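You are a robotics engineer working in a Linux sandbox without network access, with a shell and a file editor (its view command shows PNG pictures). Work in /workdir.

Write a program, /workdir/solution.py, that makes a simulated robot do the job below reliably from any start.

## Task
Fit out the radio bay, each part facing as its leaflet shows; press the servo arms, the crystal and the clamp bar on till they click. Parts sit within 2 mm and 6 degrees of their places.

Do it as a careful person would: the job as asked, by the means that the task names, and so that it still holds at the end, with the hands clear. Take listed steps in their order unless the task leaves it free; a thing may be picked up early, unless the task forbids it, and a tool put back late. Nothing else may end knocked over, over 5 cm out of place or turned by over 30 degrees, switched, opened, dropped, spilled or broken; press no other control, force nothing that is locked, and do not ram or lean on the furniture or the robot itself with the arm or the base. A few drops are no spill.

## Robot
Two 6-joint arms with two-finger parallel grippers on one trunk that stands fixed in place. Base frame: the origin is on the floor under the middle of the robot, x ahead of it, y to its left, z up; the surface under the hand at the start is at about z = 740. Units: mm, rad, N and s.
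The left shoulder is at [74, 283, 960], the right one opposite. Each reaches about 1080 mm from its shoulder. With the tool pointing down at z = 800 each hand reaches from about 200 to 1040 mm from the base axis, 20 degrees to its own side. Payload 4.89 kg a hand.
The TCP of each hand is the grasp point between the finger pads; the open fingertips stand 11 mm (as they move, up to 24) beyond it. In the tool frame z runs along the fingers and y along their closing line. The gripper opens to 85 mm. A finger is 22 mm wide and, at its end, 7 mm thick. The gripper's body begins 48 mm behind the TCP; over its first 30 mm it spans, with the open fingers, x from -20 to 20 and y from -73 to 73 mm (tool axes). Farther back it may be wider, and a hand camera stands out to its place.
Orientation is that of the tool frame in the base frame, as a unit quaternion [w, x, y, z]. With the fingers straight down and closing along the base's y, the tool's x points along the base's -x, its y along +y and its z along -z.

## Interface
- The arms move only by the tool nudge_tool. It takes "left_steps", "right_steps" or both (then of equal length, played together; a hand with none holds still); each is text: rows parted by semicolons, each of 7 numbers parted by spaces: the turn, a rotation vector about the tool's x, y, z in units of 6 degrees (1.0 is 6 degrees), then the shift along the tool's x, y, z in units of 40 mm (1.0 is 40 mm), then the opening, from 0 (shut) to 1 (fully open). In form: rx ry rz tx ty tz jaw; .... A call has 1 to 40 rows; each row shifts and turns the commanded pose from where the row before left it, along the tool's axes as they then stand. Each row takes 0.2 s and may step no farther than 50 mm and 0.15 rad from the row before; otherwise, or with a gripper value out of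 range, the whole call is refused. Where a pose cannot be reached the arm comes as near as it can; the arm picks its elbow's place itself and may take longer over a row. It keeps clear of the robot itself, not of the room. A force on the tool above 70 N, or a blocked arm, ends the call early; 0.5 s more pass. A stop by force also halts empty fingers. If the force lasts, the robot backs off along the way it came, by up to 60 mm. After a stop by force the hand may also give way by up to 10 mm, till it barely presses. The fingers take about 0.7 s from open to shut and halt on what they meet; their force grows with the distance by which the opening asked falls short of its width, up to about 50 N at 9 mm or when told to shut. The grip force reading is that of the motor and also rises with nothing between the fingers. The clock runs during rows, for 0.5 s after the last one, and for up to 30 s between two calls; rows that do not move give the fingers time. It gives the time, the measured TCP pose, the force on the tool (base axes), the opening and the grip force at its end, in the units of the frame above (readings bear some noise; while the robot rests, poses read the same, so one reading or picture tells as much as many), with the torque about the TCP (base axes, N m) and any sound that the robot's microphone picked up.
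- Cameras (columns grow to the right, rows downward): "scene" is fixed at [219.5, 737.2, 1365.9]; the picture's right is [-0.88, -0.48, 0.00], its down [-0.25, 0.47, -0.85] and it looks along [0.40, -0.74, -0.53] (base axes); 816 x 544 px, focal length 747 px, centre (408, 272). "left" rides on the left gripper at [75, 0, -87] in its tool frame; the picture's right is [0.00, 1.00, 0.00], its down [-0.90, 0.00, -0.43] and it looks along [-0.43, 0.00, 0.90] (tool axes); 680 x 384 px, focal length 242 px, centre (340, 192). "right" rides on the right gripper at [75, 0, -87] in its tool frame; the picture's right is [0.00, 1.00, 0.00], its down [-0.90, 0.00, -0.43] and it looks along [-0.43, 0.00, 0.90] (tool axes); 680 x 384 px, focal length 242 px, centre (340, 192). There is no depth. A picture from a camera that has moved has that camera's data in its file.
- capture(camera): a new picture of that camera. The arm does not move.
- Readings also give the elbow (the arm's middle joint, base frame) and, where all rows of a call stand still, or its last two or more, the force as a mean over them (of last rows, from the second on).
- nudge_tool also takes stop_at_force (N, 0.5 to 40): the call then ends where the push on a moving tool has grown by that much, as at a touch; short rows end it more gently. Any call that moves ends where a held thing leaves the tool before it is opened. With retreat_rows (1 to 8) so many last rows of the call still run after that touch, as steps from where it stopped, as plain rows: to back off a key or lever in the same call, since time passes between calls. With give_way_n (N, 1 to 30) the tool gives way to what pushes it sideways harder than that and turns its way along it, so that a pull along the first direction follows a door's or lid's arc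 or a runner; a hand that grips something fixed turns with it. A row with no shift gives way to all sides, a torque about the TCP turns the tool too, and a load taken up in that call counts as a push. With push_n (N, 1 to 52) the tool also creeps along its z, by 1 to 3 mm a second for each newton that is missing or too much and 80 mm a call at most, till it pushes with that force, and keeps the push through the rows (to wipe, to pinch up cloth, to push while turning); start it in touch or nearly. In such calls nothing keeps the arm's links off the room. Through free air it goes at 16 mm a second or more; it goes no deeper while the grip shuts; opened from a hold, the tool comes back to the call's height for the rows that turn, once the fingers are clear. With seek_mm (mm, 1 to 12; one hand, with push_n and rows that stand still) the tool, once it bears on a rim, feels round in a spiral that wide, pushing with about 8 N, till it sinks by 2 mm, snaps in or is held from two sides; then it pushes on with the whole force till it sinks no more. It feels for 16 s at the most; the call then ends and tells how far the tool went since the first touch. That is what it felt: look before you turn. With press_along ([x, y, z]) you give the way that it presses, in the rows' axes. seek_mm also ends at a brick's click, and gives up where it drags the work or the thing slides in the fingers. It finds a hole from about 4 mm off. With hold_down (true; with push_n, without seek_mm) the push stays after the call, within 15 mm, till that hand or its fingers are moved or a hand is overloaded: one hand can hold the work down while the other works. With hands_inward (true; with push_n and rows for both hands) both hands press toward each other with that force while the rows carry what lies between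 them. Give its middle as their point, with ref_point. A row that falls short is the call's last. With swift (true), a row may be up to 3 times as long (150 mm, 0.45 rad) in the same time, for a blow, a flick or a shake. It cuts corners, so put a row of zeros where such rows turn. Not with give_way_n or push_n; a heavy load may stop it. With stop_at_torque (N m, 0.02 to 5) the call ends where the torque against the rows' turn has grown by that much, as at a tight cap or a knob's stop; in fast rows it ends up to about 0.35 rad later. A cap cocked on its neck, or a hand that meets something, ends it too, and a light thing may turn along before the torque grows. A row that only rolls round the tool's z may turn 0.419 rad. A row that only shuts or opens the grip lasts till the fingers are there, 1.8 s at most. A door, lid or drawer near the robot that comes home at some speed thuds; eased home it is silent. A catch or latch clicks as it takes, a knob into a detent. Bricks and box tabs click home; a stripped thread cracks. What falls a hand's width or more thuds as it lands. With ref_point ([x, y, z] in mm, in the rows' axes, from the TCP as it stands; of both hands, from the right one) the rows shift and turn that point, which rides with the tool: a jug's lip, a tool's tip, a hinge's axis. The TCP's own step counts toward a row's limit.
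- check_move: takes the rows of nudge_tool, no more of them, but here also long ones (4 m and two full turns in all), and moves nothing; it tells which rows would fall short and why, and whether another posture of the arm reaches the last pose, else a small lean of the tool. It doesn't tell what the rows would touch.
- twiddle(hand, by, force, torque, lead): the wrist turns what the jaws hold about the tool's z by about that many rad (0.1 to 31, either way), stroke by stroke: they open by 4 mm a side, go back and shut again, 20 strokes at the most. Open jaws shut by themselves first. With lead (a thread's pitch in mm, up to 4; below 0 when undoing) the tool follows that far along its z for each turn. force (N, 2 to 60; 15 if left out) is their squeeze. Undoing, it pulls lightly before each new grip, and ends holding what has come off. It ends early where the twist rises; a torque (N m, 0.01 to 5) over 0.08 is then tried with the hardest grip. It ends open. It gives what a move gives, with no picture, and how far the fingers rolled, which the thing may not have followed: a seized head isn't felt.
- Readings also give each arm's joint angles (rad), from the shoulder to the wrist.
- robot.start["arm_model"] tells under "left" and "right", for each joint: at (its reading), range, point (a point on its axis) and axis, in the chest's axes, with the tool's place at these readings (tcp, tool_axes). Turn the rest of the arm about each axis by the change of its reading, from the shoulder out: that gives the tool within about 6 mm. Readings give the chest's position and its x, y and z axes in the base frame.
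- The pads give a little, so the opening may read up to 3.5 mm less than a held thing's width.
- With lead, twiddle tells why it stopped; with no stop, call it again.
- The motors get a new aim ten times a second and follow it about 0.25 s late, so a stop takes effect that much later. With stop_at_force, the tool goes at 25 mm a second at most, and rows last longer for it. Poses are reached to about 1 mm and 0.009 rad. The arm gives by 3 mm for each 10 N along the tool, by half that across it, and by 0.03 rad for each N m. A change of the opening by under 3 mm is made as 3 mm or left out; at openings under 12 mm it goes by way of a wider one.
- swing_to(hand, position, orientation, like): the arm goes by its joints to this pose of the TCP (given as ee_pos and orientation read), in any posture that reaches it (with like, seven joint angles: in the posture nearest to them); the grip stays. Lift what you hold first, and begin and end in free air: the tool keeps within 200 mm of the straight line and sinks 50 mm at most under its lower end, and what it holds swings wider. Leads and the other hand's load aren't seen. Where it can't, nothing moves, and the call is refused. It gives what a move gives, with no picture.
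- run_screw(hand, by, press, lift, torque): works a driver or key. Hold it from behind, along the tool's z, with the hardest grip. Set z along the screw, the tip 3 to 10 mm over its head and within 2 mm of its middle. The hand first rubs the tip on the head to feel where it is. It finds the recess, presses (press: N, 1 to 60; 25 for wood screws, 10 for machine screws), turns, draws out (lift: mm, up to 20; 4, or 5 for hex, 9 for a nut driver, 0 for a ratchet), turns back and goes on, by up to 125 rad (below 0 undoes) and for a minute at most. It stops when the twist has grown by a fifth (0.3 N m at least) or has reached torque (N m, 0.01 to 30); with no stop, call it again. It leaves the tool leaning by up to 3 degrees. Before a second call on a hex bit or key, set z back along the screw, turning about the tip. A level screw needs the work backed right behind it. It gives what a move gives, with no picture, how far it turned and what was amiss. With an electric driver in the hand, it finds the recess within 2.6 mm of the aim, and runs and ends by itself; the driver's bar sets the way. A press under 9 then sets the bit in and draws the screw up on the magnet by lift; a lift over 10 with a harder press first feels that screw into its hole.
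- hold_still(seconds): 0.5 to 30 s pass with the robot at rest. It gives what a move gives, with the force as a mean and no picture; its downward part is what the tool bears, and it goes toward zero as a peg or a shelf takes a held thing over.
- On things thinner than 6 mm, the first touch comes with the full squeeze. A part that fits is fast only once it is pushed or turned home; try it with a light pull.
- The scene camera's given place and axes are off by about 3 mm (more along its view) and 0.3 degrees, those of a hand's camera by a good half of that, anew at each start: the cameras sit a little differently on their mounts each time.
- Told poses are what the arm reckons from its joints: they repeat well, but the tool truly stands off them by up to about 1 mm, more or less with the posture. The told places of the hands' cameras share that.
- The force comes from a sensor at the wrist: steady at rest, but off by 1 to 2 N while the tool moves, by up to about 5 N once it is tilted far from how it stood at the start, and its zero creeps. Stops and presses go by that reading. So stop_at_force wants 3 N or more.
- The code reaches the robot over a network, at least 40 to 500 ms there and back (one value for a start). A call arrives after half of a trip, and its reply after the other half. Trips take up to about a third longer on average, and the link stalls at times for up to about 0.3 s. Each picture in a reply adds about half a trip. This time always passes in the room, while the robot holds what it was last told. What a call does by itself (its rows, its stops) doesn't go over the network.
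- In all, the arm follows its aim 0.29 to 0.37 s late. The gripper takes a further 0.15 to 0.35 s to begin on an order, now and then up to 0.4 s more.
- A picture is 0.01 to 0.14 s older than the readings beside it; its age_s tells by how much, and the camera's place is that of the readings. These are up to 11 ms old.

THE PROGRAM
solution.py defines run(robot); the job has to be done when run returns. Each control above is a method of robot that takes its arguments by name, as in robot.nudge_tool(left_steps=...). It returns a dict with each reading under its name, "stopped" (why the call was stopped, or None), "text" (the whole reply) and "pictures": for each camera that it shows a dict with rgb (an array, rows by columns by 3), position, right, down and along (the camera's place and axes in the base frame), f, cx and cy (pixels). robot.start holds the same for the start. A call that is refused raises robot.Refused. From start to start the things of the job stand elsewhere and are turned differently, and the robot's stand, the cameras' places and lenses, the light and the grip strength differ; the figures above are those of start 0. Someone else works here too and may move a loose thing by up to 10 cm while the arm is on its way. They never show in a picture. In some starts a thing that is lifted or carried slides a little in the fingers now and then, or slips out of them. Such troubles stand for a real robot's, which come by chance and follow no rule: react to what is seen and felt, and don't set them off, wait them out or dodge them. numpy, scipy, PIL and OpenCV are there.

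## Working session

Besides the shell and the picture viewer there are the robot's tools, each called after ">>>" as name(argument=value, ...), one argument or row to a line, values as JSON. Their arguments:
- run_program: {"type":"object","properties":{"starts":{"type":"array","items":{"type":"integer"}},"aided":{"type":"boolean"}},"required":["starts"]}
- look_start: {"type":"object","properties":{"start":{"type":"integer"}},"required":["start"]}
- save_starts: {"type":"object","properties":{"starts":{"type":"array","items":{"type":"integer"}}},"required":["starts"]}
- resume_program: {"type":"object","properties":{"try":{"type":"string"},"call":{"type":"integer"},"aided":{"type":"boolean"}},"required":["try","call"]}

Start 0 reads:
t: 0.0
left_ee_pos: [581.8, 339.1, 1088.4]
left_orientation: [0.001, 0.0, 1.0, 0.001]
left_wrist_force: [0.0, 0.2, -0.1]
left_torque: [-0.03, 0.01, 0.0]
left_finger_gap: 85.1
left_grasp_force: 0.0
left_joint angles: [-0.103, 0.051, 0.0, 1.658, 1.712, 1.571, -0.101]
left_elbow: [81.9, 415.0, 1384.0]
right_ee_pos: [517.1, -216.0, 1042.2]
right_orientation: [0.0, 0.0, 1.0, 0.0]
right_wrist_force: [-0.1, -0.1, 0.1]
right_torque: [0.02, -0.02, 0.0]
right_finger_gap: 85.1
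right_grasp_force: 0.0
right_joint angles: [0.148, 0.009, 0.0, 1.822, 1.831, 1.571, 0.148]
right_elbow: [62.1, -413.0, 1384.9]
chest position: [-0.2, -0.1, 960.1]
chest axes: [[1.0, 0.0, 0.0], [0.0, 1.0, 0.0], [0.0, 0.0, 1.0]]
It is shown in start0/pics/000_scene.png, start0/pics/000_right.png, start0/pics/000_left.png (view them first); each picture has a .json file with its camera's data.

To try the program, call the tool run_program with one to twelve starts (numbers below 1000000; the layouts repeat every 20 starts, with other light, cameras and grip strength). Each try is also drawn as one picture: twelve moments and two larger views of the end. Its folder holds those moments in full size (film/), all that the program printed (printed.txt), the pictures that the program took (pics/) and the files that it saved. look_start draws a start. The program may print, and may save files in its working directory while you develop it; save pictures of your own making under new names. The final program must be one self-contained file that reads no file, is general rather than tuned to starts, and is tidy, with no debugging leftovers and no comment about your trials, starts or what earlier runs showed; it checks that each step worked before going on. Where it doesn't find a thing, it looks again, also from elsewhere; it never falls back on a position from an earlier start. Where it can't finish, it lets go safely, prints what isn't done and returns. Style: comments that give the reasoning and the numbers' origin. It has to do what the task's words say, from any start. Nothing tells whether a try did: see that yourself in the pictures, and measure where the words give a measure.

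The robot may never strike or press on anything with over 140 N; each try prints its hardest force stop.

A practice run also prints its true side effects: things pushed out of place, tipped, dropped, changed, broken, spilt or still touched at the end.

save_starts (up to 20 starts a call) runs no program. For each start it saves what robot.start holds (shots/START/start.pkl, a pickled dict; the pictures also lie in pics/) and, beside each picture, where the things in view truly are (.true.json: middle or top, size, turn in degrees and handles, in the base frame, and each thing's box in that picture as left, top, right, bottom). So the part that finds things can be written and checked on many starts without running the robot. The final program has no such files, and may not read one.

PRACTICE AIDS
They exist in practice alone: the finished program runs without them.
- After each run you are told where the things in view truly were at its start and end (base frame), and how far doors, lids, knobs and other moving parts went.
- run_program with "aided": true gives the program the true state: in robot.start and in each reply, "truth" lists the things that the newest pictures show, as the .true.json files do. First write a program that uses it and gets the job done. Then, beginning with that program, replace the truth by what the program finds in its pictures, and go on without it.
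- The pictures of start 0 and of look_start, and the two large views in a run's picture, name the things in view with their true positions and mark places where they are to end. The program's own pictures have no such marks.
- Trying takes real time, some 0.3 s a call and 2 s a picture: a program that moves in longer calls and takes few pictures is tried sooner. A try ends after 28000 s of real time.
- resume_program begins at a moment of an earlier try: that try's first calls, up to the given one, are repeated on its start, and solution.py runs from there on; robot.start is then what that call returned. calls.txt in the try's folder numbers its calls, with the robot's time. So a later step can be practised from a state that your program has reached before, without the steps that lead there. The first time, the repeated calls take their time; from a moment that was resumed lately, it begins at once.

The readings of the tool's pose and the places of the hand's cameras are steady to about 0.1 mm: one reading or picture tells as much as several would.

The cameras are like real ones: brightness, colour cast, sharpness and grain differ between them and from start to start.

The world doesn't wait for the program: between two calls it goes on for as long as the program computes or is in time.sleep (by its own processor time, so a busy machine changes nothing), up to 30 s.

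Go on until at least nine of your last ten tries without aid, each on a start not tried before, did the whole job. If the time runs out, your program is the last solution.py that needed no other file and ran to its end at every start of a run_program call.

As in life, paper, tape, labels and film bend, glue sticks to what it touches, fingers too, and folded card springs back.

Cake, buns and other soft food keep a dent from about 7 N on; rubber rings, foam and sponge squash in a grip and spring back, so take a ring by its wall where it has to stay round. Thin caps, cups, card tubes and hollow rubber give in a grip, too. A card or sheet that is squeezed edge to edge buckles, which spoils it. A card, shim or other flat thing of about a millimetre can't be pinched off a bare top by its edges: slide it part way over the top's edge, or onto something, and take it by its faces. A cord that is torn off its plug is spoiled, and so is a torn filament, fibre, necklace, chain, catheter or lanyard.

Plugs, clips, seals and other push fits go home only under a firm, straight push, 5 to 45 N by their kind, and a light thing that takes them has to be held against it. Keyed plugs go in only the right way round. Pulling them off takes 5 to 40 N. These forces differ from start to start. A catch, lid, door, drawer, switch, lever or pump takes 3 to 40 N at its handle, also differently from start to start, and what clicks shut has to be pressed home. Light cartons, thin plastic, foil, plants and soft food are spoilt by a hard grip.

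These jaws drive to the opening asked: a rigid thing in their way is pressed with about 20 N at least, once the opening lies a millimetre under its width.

```bash
cd /workdir; ls -laR . | head -50; cat start0/pics/*.json; nproc; python3 -V
```

```text
.:
total 16
drwxr-xr-x  4 agent agent 4096 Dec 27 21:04 .
drwxr-xr-x 22 root  root  4096 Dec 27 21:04 ..
drwxr-xr-x  2 agent agent 4096 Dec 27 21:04 pics
drwxr-xr-x  3 agent agent 4096 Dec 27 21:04 start0

./pics:
total 8
drwxr-xr-x 2 agent agent 4096 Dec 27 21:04 .
drwxr-xr-x 4 agent agent 4096 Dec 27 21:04 ..

./start0:
total 12
drwxr-xr-x 3 agent agent 4096 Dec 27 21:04 .
drwxr-xr-x 4 agent agent 4096 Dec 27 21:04 ..
drwxr-xr-x 2 agent agent 4096 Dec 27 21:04 pics

./start0/pics:
total 1264
drwxr-xr-x 2 agent agent   4096 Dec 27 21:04 .
drwxr-xr-x 3 agent agent   4096 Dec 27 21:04 ..
-rw-r--r-- 1 agent agent    191 Jan  1  1970 000_left.json
-rw-r--r-- 1 agent agent 322114 Jan  1  1970 000_left.png
-rw-r--r-- 1 agent agent    196 Jan  1  1970 000_right.json
-rw-r--r-- 1 agent agent 363282 Jan  1  1970 000_right.png
-rw-r--r-- 1 agent agent    197 Jan  1  1970 000_scene.json
-rw-r--r-- 1 agent agent 582927 Jan  1  1970 000_scene.png
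{"position": [507.3, 337.8, 1175.2], "right": [-0.0008, 1.0, 0.0009], "down": [0.9014, 0.0003, 0.433], "along": [0.433, 0.0011, -0.9014], "f": 242.3, "cx": 340.0, "cy": 192.0, "age_s": 0.051}{"position": [442.2, -216.7, 1128.6], "right": [0.0001, 1.0, -0.0001], "down": [0.9027, -0.0001, 0.4303], "along": [0.4303, -0.0001, -0.9027], "f": 242.3, "cx": 340.0, "cy": 192.0, "age_s": 0.022}{"position": [219.5, 737.2, 1365.9], "right": [-0.8797, -0.4755, 0.0], "down": [-0.2538, 0.4696, -0.8456], "along": [0.4021, -0.7439, -0.5338], "f": 747.3, "cx": 408.0, "cy": 272.0, "age_s": 0.082}2
Python 3.13.15
```

View /workdir/start0/pics/000_scene.png

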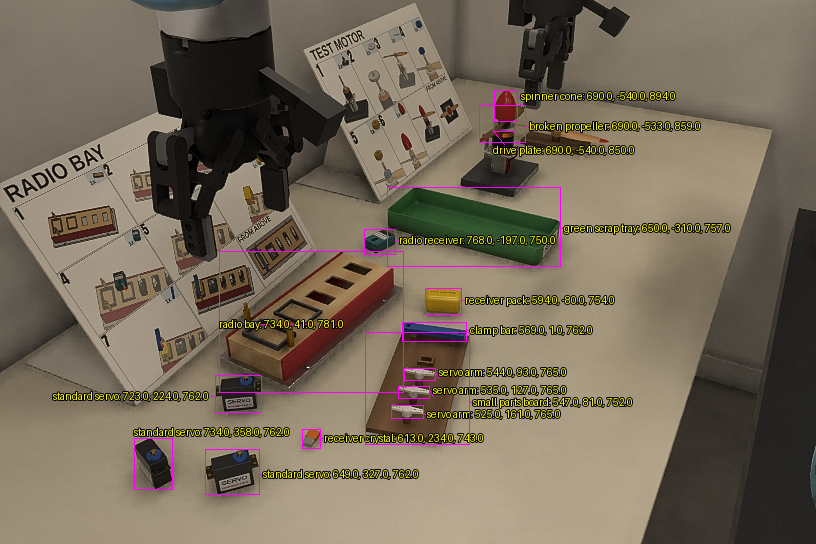

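View /workdir/start0/pics/000_right.png

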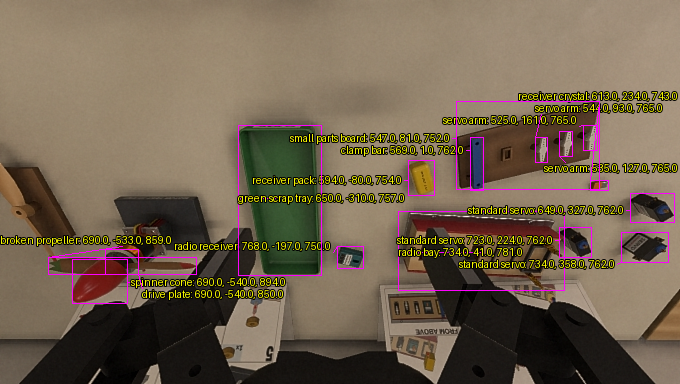

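View /workdir/start0/pics/000_left.png

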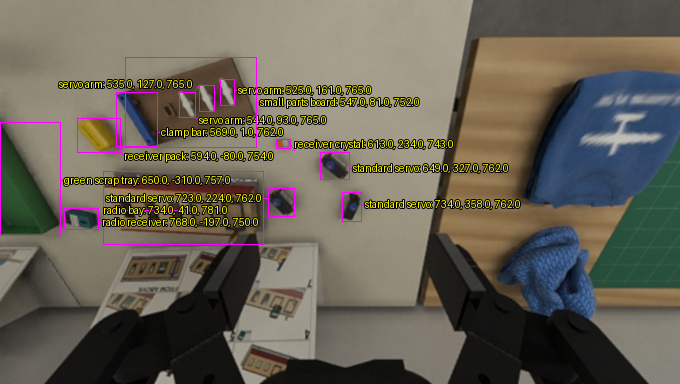

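>>> save_starts(
  starts=[0,1,2,3,4,5,6,7,8,9,10,11,12,13,14,15,16,17,18,19],
)

```text
shots/0: start.pkl, pics/000_scene.true.json, pics/000_right.true.json, pics/000_left.true.json
shots/1: start.pkl, pics/000_scene.true.json, pics/000_right.true.json, pics/000_left.true.json
shots/2: start.pkl, pics/000_scene.true.json, pics/000_right.true.json, pics/000_left.true.json
shots/3: start.pkl, pics/000_scene.true.json, pics/000_right.true.json, pics/000_left.true.json
shots/4: start.pkl, pics/000_scene.true.json, pics/000_right.true.json, pics/000_left.true.json
shots/5: start.pkl, pics/000_scene.true.json, pics/000_right.true.json, pics/000_left.true.json
shots/6: start.pkl, pics/000_scene.true.json, pics/000_right.true.json, pics/000_left.true.json
shots/7: start.pkl, pics/000_scene.true.json, pics/000_right.true.json, pics/000_left.true.json
shots/8: start.pkl, pics/000_scene.true.json, pics/000_right.true.json, pics/000_left.true.json
shots/9: start.pkl, pics/000_scene.true.json, pics/000_right.true.json, pics/000_left.true.json
shots/10: start.pkl, pics/000_scene.true.json, pics/000_right.true.json, pics/000_left.true.json
shots/11: start.pkl, pics/000_scene.true.json, pics/000_right.true.json, pics/000_left.true.json
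shots/12: start.pkl, pics/000_scene.true.json, pics/000_right.true.json, pics/000_left.true.json
shots/13: start.pkl, pics/000_scene.true.json, pics/000_right.true.json, pics/000_left.true.json
shots/14: start.pkl, pics/000_scene.true.json, pics/000_right.true.json, pics/000_left.true.json
shots/15: start.pkl, pics/000_scene.true.json, pics/000_right.true.json, pics/000_left.true.json
shots/16: start.pkl, pics/000_scene.true.json, pics/000_right.true.json, pics/000_left.true.json
shots/17: start.pkl, pics/000_scene.true.json, pics/000_right.true.json, pics/000_left.true.json
shots/18: start.pkl, pics/000_scene.true.json, pics/000_right.true.json, pics/000_left.true.json
shots/19: start.pkl, pics/000_scene.true.json, pics/000_right.true.json, pics/000_left.true.json
```

```bash
cd /workdir; ls shots/0 shots/0/pics; cat shots/0/pics/000_scene.true.json; python3 -c "
import pickle
d=pickle.load(open('shots/0/start.pkl','rb'))
for k,v in d.items():
    if k!='pictures': print(k,v)
print({k:{a:(b if a!='rgb' else b.shape) for a,b in v.items()} for k,v in d['pictures'].items()})
"; pip list 2>/dev/null; free -g
```

```text
shots/0:
pics
start.pkl

shots/0/pics:
000_left.json
000_left.png
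000_left.true.json
000_right.json
000_right.png
000_right.true.json
000_scene.json
000_scene.png
000_scene.true.json
{"time_s": 0.0, "things": [{"name": "radio bay", "centre": [734.0, 41.0, 781.0], "size": [270.0, 120.0, 83.0], "yaw": -94.0, "tilt": 0, "foot_top_z": [740.0, 823.0], "box": [219, 251, 403, 392]}, {"name": "standard servo", "centre": [649.0, 327.0, 762.0], "size": [20.0, 54.0, 45.0], "yaw": 139.0, "tilt": 0, "foot_top_z": [740.0, 785.0], "box": [205, 449, 259, 494]}, {"name": "standard servo", "centre": [723.0, 224.0, 762.0], "size": [20.0, 54.0, 45.0], "yaw": 127.0, "tilt": 0, "foot_top_z": [740.0, 785.0], "box": [215, 375, 261, 412]}, {"name": "standard servo", "centre": [734.0, 358.0, 762.0], "size": [20.0, 54.0, 45.0], "yaw": 69.0, "tilt": 0, "foot_top_z": [740.0, 785.0], "box": [134, 438, 172, 489]}, {"name": "radio receiver", "centre": [768.0, -197.0, 750.0], "size": [30.0, 46.0, 20.0], "yaw": 164.0, "tilt": 0, "foot_top_z": [740.0, 759.0], "box": [364, 229, 395, 254]}, {"name": "receiver pack", "centre": [594.0, -80.0, 754.0], "size": [29.0, 52.0, 29.0], "yaw": 112.0, "tilt": 0, "foot_top_z": [740.0, 769.0], "box": [425, 288, 461, 314]}, {"name": "servo arm", "centre": [525.0, 161.0, 765.0], "size": [12.0, 38.0, 10.0], "yaw": -75.0, "tilt": 0, "foot_top_z": [760.0, 769.0], "box": [391, 405, 423, 418]}, {"name": "servo arm", "centre": [535.0, 127.0, 765.0], "size": [12.0, 38.0, 10.0], "yaw": -75.0, "tilt": 0, "foot_top_z": [760.0, 769.0], "box": [398, 386, 429, 398]}, {"name": "servo arm", "centre": [544.0, 93.0, 765.0], "size": [12.0, 38.0, 10.0], "yaw": -75.0, "tilt": 0, "foot_top_z": [760.0, 769.0], "box": [404, 368, 435, 380]}, {"name": "receiver crystal", "centre": [613.0, 234.0, 743.0], "size": [7.0, 14.0, 23.0], "yaw": 99.0, "tilt": 90, "foot_top_z":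 [740.0, 747.0], "box": [302, 429, 320, 448]}, {"name": "clamp bar", "centre": [569.0, 1.0, 762.0], "size": [14.0, 86.0, 8.0], "yaw": -75.0, "tilt": 0, "foot_top_z": [758.0, 766.0], "box": [402, 322, 466, 341]}, {"name": "green scrap tray", "centre": [650.0, -310.0, 757.0], "size": [110.0, 280.0, 35.0], "yaw": -90.0, "tilt": 0, "foot_top_z": [740.0, 775.0], "box": [387, 187, 560, 266]}, {"name": "spinner cone", "centre": [690.0, -540.0, 894.0], "size": [42.0, 42.0, 52.0], "yaw": -90.0, "tilt": 0, "foot_top_z": [869.0, 920.0], "box": [494, 90, 517, 121]}, {"name": "broken propeller", "centre": [690.0, -533.0, 859.0], "size": [216.0, 23.0, 12.0], "yaw": -90.0, "tilt": 0, "foot_top_z": [853.0, 865.0], "box": [479, 105, 525, 142]}, {"name": "drive plate", "centre": [690.0, -540.0, 850.0], "size": [42.0, 40.0, 5.0], "yaw": -90.0, "tilt": 0, "foot_top_z": [848.0, 853.0], "box": [493, 121, 515, 131]}, {"name": "small parts board", "centre": [547.0, 81.0, 752.0], "size": [205.0, 92.0, 24.0], "yaw": -75.0, "tilt": 0, "foot_top_z": [740.0, 763.0], "box": [365, 332, 469, 444]}]}stopped None
text t: 0.0
left_ee_pos: [581.8, 339.1, 1088.4]
left_orientation: [0.001, 0.0, 1.0, 0.001]
left_wrist_force: [0.0, 0.2, -0.1]
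left_torque: [-0.03, 0.01, 0.0]
left_finger_gap: 85.1
left_grasp_force: 0.0
left_joint angles: [-0.103, 0.051, 0.0, 1.658, 1.712, 1.571, -0.101]
left_elbow: [81.9, 415.0, 1384.0]
right_ee_pos: [517.1, -216.0, 1042.2]
right_orientation: [0.0, 0.0, 1.0, 0.0]
right_wrist_force: [-0.1, -0.1, 0.1]
right_torque: [0.02, -0.02, 0.0]
right_finger_gap: 85.1
right_grasp_force: 0.0
right_joint angles: [0.148, 0.009, 0.0, 1.822, 1.831, 1.571, 0.148]
right_elbow: [62.1, -413.0, 1384.9]
chest position: [-0.2, -0.1, 960.1]
chest axes: [[1.0, 0.0, 0.0], [0.0, 1.0, 0.0], [0.0, 0.0, 1.0]]
t 0.0
left_ee_pos [581.8, 339.1, 1088.4]
left_orientation [0.001, 0.0, 1.0, 0.001]
left_wrist_force [0.0, 0.2, -0.1]
left_torque [-0.03, 0.01, 0.0]
left_finger_gap 85.1
left_grasp_force 0.0
left_joint angles [-0.103, 0.051, 0.0, 1.658, 1.712, 1.571, -0.101]
left_elbow [81.9, 415.0, 1384.0]
right_ee_pos [517.1, -216.0, 1042.2]
right_orientation [0.0, 0.0, 1.0, 0.0]
right_wrist_force [-0.1, -0.1, 0.1]
right_torque [0.02, -0.02, 0.0]
right_finger_gap 85.1
right_grasp_force 0.0
right_joint angles [0.148, 0.009, 0.0, 1.822, 1.831, 1.571, 0.148]
right_elbow [62.1, -413.0, 1384.9]
chest position [-0.2, -0.1, 960.1]
chest axes [[1.0, 0.0, 0.0], [0.0, 1.0, 0.0], [0.0, 0.0, 1.0]]
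arm_model {'left': {'at': [-0.10245, 0.05131, 0.00017, 1.65806, 1.71199, 1.57149, -0.10158], 'range': [[-2.96706, 2.96706], [-1.65806, 1.95477], [0.0, 0.0], [0.03491, 2.86234], [-1.15192, 4.76475], [-2.96706, 2.96706], [-3.05433, 3.05433]], 'point': [[60.0, 420.0, 0.0], [74.1, 282.7, 0.0], [74.1, 282.7, 0.0], [82.4, 415.3, 424.4], [468.6, 454.9, 370.3], [481.6, 328.6, 370.3], [581.3, 338.9, 270.5]], 'axis': [[0.0, 0.0, -1.0], [-0.1022, 0.9948, 0.0], [0.0, 0.0, 0.0], [-0.1022, 0.9948, 0.0], [0.1022, -0.9948, 0.0], [0.9948, 0.1022, 0.0025], [-0.0024, -0.001, 1.0]], 'slides': [False, False, False, False, False, False, False], 'tcp': [581.7, 339.1, 128.5], 'tool_axes': [[-1.0, -0.0007, -0.0024], [-0.0007, 1.0, 0.001], [0.0024, 0.001, -1.0]]}, 'right': {'at': [0.14818, 0.0082, 0.0, 1.82247, 1.82998, 1.57062, 0.14853], 'range': [[-2.96706, 2.96706], [-1.65806, 1.95477], [0.0, 0.0], [0.03491, 2.86234], [-1.15192, 4.76475], [-2.96706, 2.96706], [-3.05433, 3.05433]], 'point': [[60.0, -420.0, 0.0], [39.6, -283.5, 0.0], [39.6, -283.5, 0.0], [62.4, -412.6, 425.0], [437.1, -356.6, 324.2], [418.3, -231.0, 324.2], [517.2, -216.2, 224.2]], 'axis': [[0.0, 0.0, 1.0], [-0.1477, 0.989, 0.0], [0.0, 0.0, 0.0], [-0.1477, 0.989, 0.0], [0.1477, -0.989, 0.0], [-0.989, -0.1477, 0.0007], [-0.0007, 0.0, -1.0]], 'slides': [False, False, False, False, False, False, False], 'tcp': [517.1, -216.2, 82.1], 'tool_axes': [[-1.0, 0.0002, 0.0007], [0.0002, 1.0, 0.0], [-0.0007, 0.0, -1.0]]}}
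{'scene': {'position': array([ 219.5,  737.2, 1365.9]), 'right': array([-0.8797, -0.4755,  0.    ]), 'down': array([-0.2538,  0.4696, -0.8456]), 'along': array([ 0.4021, -0.7439, -0.5338]), 'f': 747.3, 'cx': 408.0, 'cy': 272.0, 'age_s': 0.082, 'rgb': (544, 816, 3)}, 'right': {'position': array([ 442.2, -216.7, 1128.6]), 'right': array([ 1.e-04,  1.e+00, -1.e-04]), 'down': array([ 9.027e-01, -1.000e-04,  4.303e-01]), 'along': array([ 4.303e-01, -1.000e-04, -9.027e-01]), 'f': 242.3, 'cx': 340.0, 'cy': 192.0, 'age_s': 0.022, 'rgb': (384, 680, 3)}, 'left': {'position': array([ 507.3,  337.8, 1175.2]), 'right': array([-8.e-04,  1.e+00,  9.e-04]), 'down': array([9.014e-01, 3.000e-04, 4.330e-01]), 'along': array([ 0.433 ,  0.0011, -0.9014]), 'f': 242.3, 'cx': 340.0, 'cy': 192.0, 'age_s': 0.051, 'rgb': (384, 680, 3)}}
               total        used        free      shared  buff/cache   available
Mem:               3           0           3           0           0           3
Swap:              0           0           0
```

```bash
cd /workdir; mkdir -p dev; cat > dev/mont.py <<'E'
import sys, cv2, numpy as np
def mont(files, out, cols=2, scale=1.0, crop=None):
    ims=[]
    for f in files:
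        im=cv2.imread(f) if isinstance(f,str) else f
        if crop: im=im[crop[1]:crop[3],crop[0]:crop[2]]
        im=cv2.resize(im,None,fx=scale,fy=scale,interpolation=cv2.INTER_CUBIC if scale>1 else cv2.INTER_AREA)
        ims.append(im)
    h=max(i.shape[0] for i in ims); w=max(i.shape[1] for i in ims)
    rows=(len(ims)+cols-1)//cols
    M=np.zeros((rows*h,cols*w,3),np.uint8)
    for k,i in enumerate(ims):
        M[(k//cols)*h:(k//cols)*h+i.shape[0],(k%cols)*w:(k%cols)*w+i.shape[1]]=i
    cv2.imwrite(out,M)
E
python3 -c "
import sys; sys.path.insert(0,'dev')
from mont import *
mont([f'shots/{i}/pics/000_scene.png' for i in range(0,6)],'dev/m1.png',2)
mont(['shots/0/pics/000_scene.png'],'dev/m2.png',1,3,(0,100,480,510))
"
python3 -c "
import json
for i in range(20):
    T={}
    for c in ['scene','left','right']:
        for t in json.load(open(f'shots/{i}/pics/000_{c}.true.json'))['things']:
            T[(t['name'],tuple(t['centre']))]=t
    print(i)
    for k,t in sorted(T.items()):
        if t['name'] in ('spinner cone','drive plate','broken propeller'): continue
        print('   ',t['name'],t['centre'],t['size'],t['yaw'],t['tilt'],t['foot_top_z'])
" | head -90
```

```text
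0
    clamp bar [569.0, 1.0, 762.0] [14.0, 86.0, 8.0] -75.0 0 [758.0, 766.0]
    green scrap tray [650.0, -310.0, 757.0] [110.0, 280.0, 35.0] -90.0 0 [740.0, 775.0]
    radio bay [734.0, 41.0, 781.0] [270.0, 120.0, 83.0] -94.0 0 [740.0, 823.0]
    radio receiver [768.0, -197.0, 750.0] [30.0, 46.0, 20.0] 164.0 0 [740.0, 759.0]
    receiver crystal [613.0, 234.0, 743.0] [7.0, 14.0, 23.0] 99.0 90 [740.0, 747.0]
    receiver pack [594.0, -80.0, 754.0] [29.0, 52.0, 29.0] 112.0 0 [740.0, 769.0]
    servo arm [525.0, 161.0, 765.0] [12.0, 38.0, 10.0] -75.0 0 [760.0, 769.0]
    servo arm [535.0, 127.0, 765.0] [12.0, 38.0, 10.0] -75.0 0 [760.0, 769.0]
    servo arm [544.0, 93.0, 765.0] [12.0, 38.0, 10.0] -75.0 0 [760.0, 769.0]
    small parts board [547.0, 81.0, 752.0] [205.0, 92.0, 24.0] -75.0 0 [740.0, 763.0]
    standard servo [649.0, 327.0, 762.0] [20.0, 54.0, 45.0] 139.0 0 [740.0, 785.0]
    standard servo [723.0, 224.0, 762.0] [20.0, 54.0, 45.0] 127.0 0 [740.0, 785.0]
    standard servo [734.0, 358.0, 762.0] [20.0, 54.0, 45.0] 69.0 0 [740.0, 785.0]
1
    clamp bar [509.0, -143.0, 762.0] [14.0, 86.0, 8.0] -94.0 0 [758.0, 766.0]
    green scrap tray [600.0, -460.0, 757.0] [110.0, 280.0, 35.0] -90.0 0 [740.0, 775.0]
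    leaflet [866.0, -22.0, 873.0] [420.0, 193.0, 265.0] -94.0 0 [740.0, 1005.0]
    radio bay [666.0, -92.0, 781.0] [270.0, 120.0, 83.0] -87.0 0 [740.0, 823.0]
    radio receiver [380.0, -162.0, 750.0] [30.0, 46.0, 20.0] -47.0 0 [740.0, 759.0]
    receiver crystal [606.0, 111.0, 743.0] [7.0, 14.0, 23.0] 11.0 90 [740.0, 747.0]
    receiver pack [532.0, -216.0, 754.0] [29.0, 52.0, 29.0] 118.0 0 [740.0, 769.0]
    servo arm [515.0, -48.0, 765.0] [12.0, 38.0, 10.0] -94.0 0 [760.0, 769.0]
    servo arm [517.0, -14.0, 765.0] [12.0, 38.0, 10.0] -94.0 0 [760.0, 769.0]
    servo arm [520.0, 21.0, 765.0] [12.0, 38.0, 10.0] -94.0 0 [760.0, 769.0]
    small parts board [514.0, -61.0, 752.0] [205.0, 92.0, 24.0] -94.0 0 [740.0, 763.0]
    standard servo [375.0, -96.0, 762.0] [20.0, 54.0, 45.0] -78.0 0 [740.0, 785.0]
    standard servo [389.0, 175.0, 762.0] [20.0, 54.0, 45.0] -116.0 0 [740.0, 785.0]
    standard servo [470.0, 117.0, 762.0] [20.0, 54.0, 45.0] 34.0 0 [740.0, 785.0]
2
    clamp bar [535.0, 7.0, 762.0] [14.0, 86.0, 8.0] -90.0 0 [758.0, 766.0]
    green scrap tray [600.0, -360.0, 757.0] [110.0, 280.0, 35.0] -90.0 0 [740.0, 775.0]
    leaflet [874.0, 19.0, 873.0] [420.0, 193.0, 265.0] -90.0 0 [740.0, 1005.0]
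    radio bay [695.0, -6.0, 781.0] [270.0, 120.0, 83.0] -87.0 0 [740.0, 823.0]
    radio receiver [566.0, -142.0, 750.0] [30.0, 46.0, 20.0] -107.0 0 [740.0, 759.0]
    receiver crystal [635.0, 277.0, 743.0] [7.0, 14.0, 23.0] -2.0 90 [740.0, 747.0]
    receiver pack [469.0, -85.0, 754.0] [29.0, 52.0, 29.0] -146.0 0 [740.0, 769.0]
    servo arm [536.0, 102.0, 765.0] [12.0, 38.0, 10.0] -90.0 0 [760.0, 769.0]
    servo arm [536.0, 137.0, 765.0] [12.0, 38.0, 10.0] -90.0 0 [760.0, 769.0]
    servo arm [536.0, 172.0, 765.0] [12.0, 38.0, 10.0] -90.0 0 [760.0, 769.0]
    small parts board [536.0, 90.0, 752.0] [205.0, 92.0, 24.0] -90.0 0 [740.0, 763.0]
    standard servo [409.0, 19.0, 762.0] [20.0, 54.0, 45.0] 36.0 0 [740.0, 785.0]
    standard servo [434.0, 195.0, 762.0] [20.0, 54.0, 45.0] -119.0 0 [740.0, 785.0]
    standard servo [448.0, 306.0, 762.0] [20.0, 54.0, 45.0] -32.0 0 [740.0, 785.0]
3
    clamp bar [528.0, -54.0, 762.0] [14.0, 86.0, 8.0] -89.0 0 [758.0, 766.0]
    green scrap tray [600.0, -360.0, 757.0] [110.0, 280.0, 35.0] -90.0 0 [740.0, 775.0]
    radio bay [657.0, 22.0, 781.0] [270.0, 120.0, 83.0] -88.0 0 [740.0, 823.0]
    radio receiver [654.0, -179.0, 750.0] [30.0, 46.0, 20.0] 51.0 0 [740.0, 759.0]
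    receiver crystal [783.0, -217.0, 743.0] [7.0, 14.0, 23.0] 135.0 90 [740.0, 747.0]
    receiver pack [383.0, -66.0, 754.0] [29.0, 52.0, 29.0] -160.0 0 [740.0, 769.0]
    servo arm [526.0, 111.0, 765.0] [12.0, 38.0, 10.0] -89.0 0 [760.0, 769.0]
    servo arm [527.0, 41.0, 765.0] [12.0, 38.0, 10.0] -89.0 0 [760.0, 769.0]
    servo arm [527.0, 76.0, 765.0] [12.0, 38.0, 10.0] -89.0 0 [760.0, 769.0]
    small parts board [527.0, 29.0, 752.0] [205.0, 92.0, 24.0] -89.0 0 [740.0, 763.0]
    standard servo [432.0, 176.0, 762.0] [20.0, 54.0, 45.0] 133.0 0 [740.0, 785.0]
    standard servo [544.0, 213.0, 762.0] [20.0, 54.0, 45.0] -133.0 0 [740.0, 785.0]
    standard servo [675.0, 294.0, 762.0] [20.0, 54.0, 45.0] 88.0 0 [740.0, 785.0]
4
    clamp bar [573.0, -157.0, 762.0] [14.0, 86.0, 8.0] -69.0 0 [758.0, 766.0]
    green scrap tray [650.0, -460.0, 757.0] [110.0, 280.0, 35.0] -90.0 0 [740.0, 775.0]
    radio bay [713.0, -64.0, 781.0] [270.0, 120.0, 83.0] -92.0 0 [740.0, 823.0]
    radio receiver [550.0, -328.0, 750.0] [30.0, 46.0, 20.0] 78.0 0 [740.0, 759.0]
    receiver crystal [635.0, -364.0, 743.0] [7.0, 14.0, 23.0] 141.0 90 [740.0, 747.0]
    receiver pack [556.0, -255.0, 754.0] [29.0, 52.0, 29.0] -1.0 0 [740.0, 769.0]
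    servo arm [513.0, -3.0, 765.0] [12.0, 38.0, 10.0] -69.0 0 [760.0, 769.0]
    servo arm [526.0, -36.0, 765.0] [12.0, 38.0, 10.0] -69.0 0 [760.0, 769.0]
    servo arm [538.0, -68.0, 765.0] [12.0, 38.0, 10.0] -69.0 0 [760.0, 769.0]
    small parts board [543.0, -80.0, 752.0] [205.0, 92.0, 24.0] -69.0 0 [740.0, 763.0]
    standard servo [669.0, 128.0, 762.0] [20.0, 54.0, 45.0] -116.0 0 [740.0, 785.0]
    standard servo [673.0, 240.0, 762.0] [20.0, 54.0, 45.0] 23.0 0 [740.0, 785.0]
    standard servo [876.0, 182.0, 762.0] [20.0, 54.0, 45.0] 89.0 0 [740.0, 785.0]
5
    clamp bar [526.0, -38.0, 762.0] [14.0, 86.0, 8.0] -99.0 0 [758.0, 766.0]
    green scrap tray [650.0, -310.0, 757.0] [110.0, 280.0, 35.0] -90.0 0 [740.0, 775.0]
    radio bay [702.0, 72.0, 781.0] [270.0, 120.0, 83.0] -88.0 0 [740.0, 823.0]
    radio receiver [611.0, -187.0, 750.0] [30.0, 46.0, 20.0] -10.0 0 [740.0, 759.0]
    receiver crystal [778.0, -112.0, 743.0] [7.0, 14.0, 23.0] 83.0 90 [740.0, 747.0]
    receiver pack [623.0, -118.0, 754.0] [29.0, 52.0, 29.0] 144.0 0 [740.0, 769.0]
    servo arm [542.0, 55.0, 765.0] [12.0, 38.0, 10.0] -99.0 0 [760.0, 769.0]
    servo arm [547.0, 90.0, 765.0] [12.0, 38.0, 10.0] -99.0 0 [760.0, 769.0]
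    servo arm [553.0, 125.0, 765.0] [12.0, 38.0, 10.0] -99.0 0 [760.0, 769.0]
    small parts board [539.0, 43.0, 752.0] [205.0, 92.0, 24.0] -99.0 0 [740.0, 763.0]
    standard servo [573.0, 233.0, 762.0] [20.0, 54.0, 45.0] -178.0 0 [740.0, 785.0]
    standard servo [649.0, 299.0, 762.0] [20.0, 54.0, 45.0] -91.0 0 [740.0, 785.0]
    standard servo [771.0, 259.0, 762.0] [20.0, 54.0, 45.0] -162.0 0 [740.0, 785.0]
6
    clamp bar [574.0, 77.0, 762.0] [14.0, 86.0, 8.0] -87.0 0 [758.0, 766.0]
    green scrap tray [650.0, -260.0, 757.0] [110.0, 280.0, 35.0] -90.0 0 [740.0, 775.0]
    radio bay [731.0, 123.0, 781.0] [270.0, 120.0, 83.0] -78.0 0 [740.0, 823.0]Traceback (most recent call last):
  File "<string>", line 11, in <module>
    print('   ',t['name'],t['centre'],t['size'],t['yaw'],t['tilt'],t['foot_top_z'])
    ~~~~~^^^^^^^^^^^^^^^^^^^^^^^^^^^^^^^^^^^^^^^^^^^^^^^^^^^^^^^^^^^^^^^^^^^^^^^^^^
BrokenPipeError: [Errno 32] Broken pipe
```

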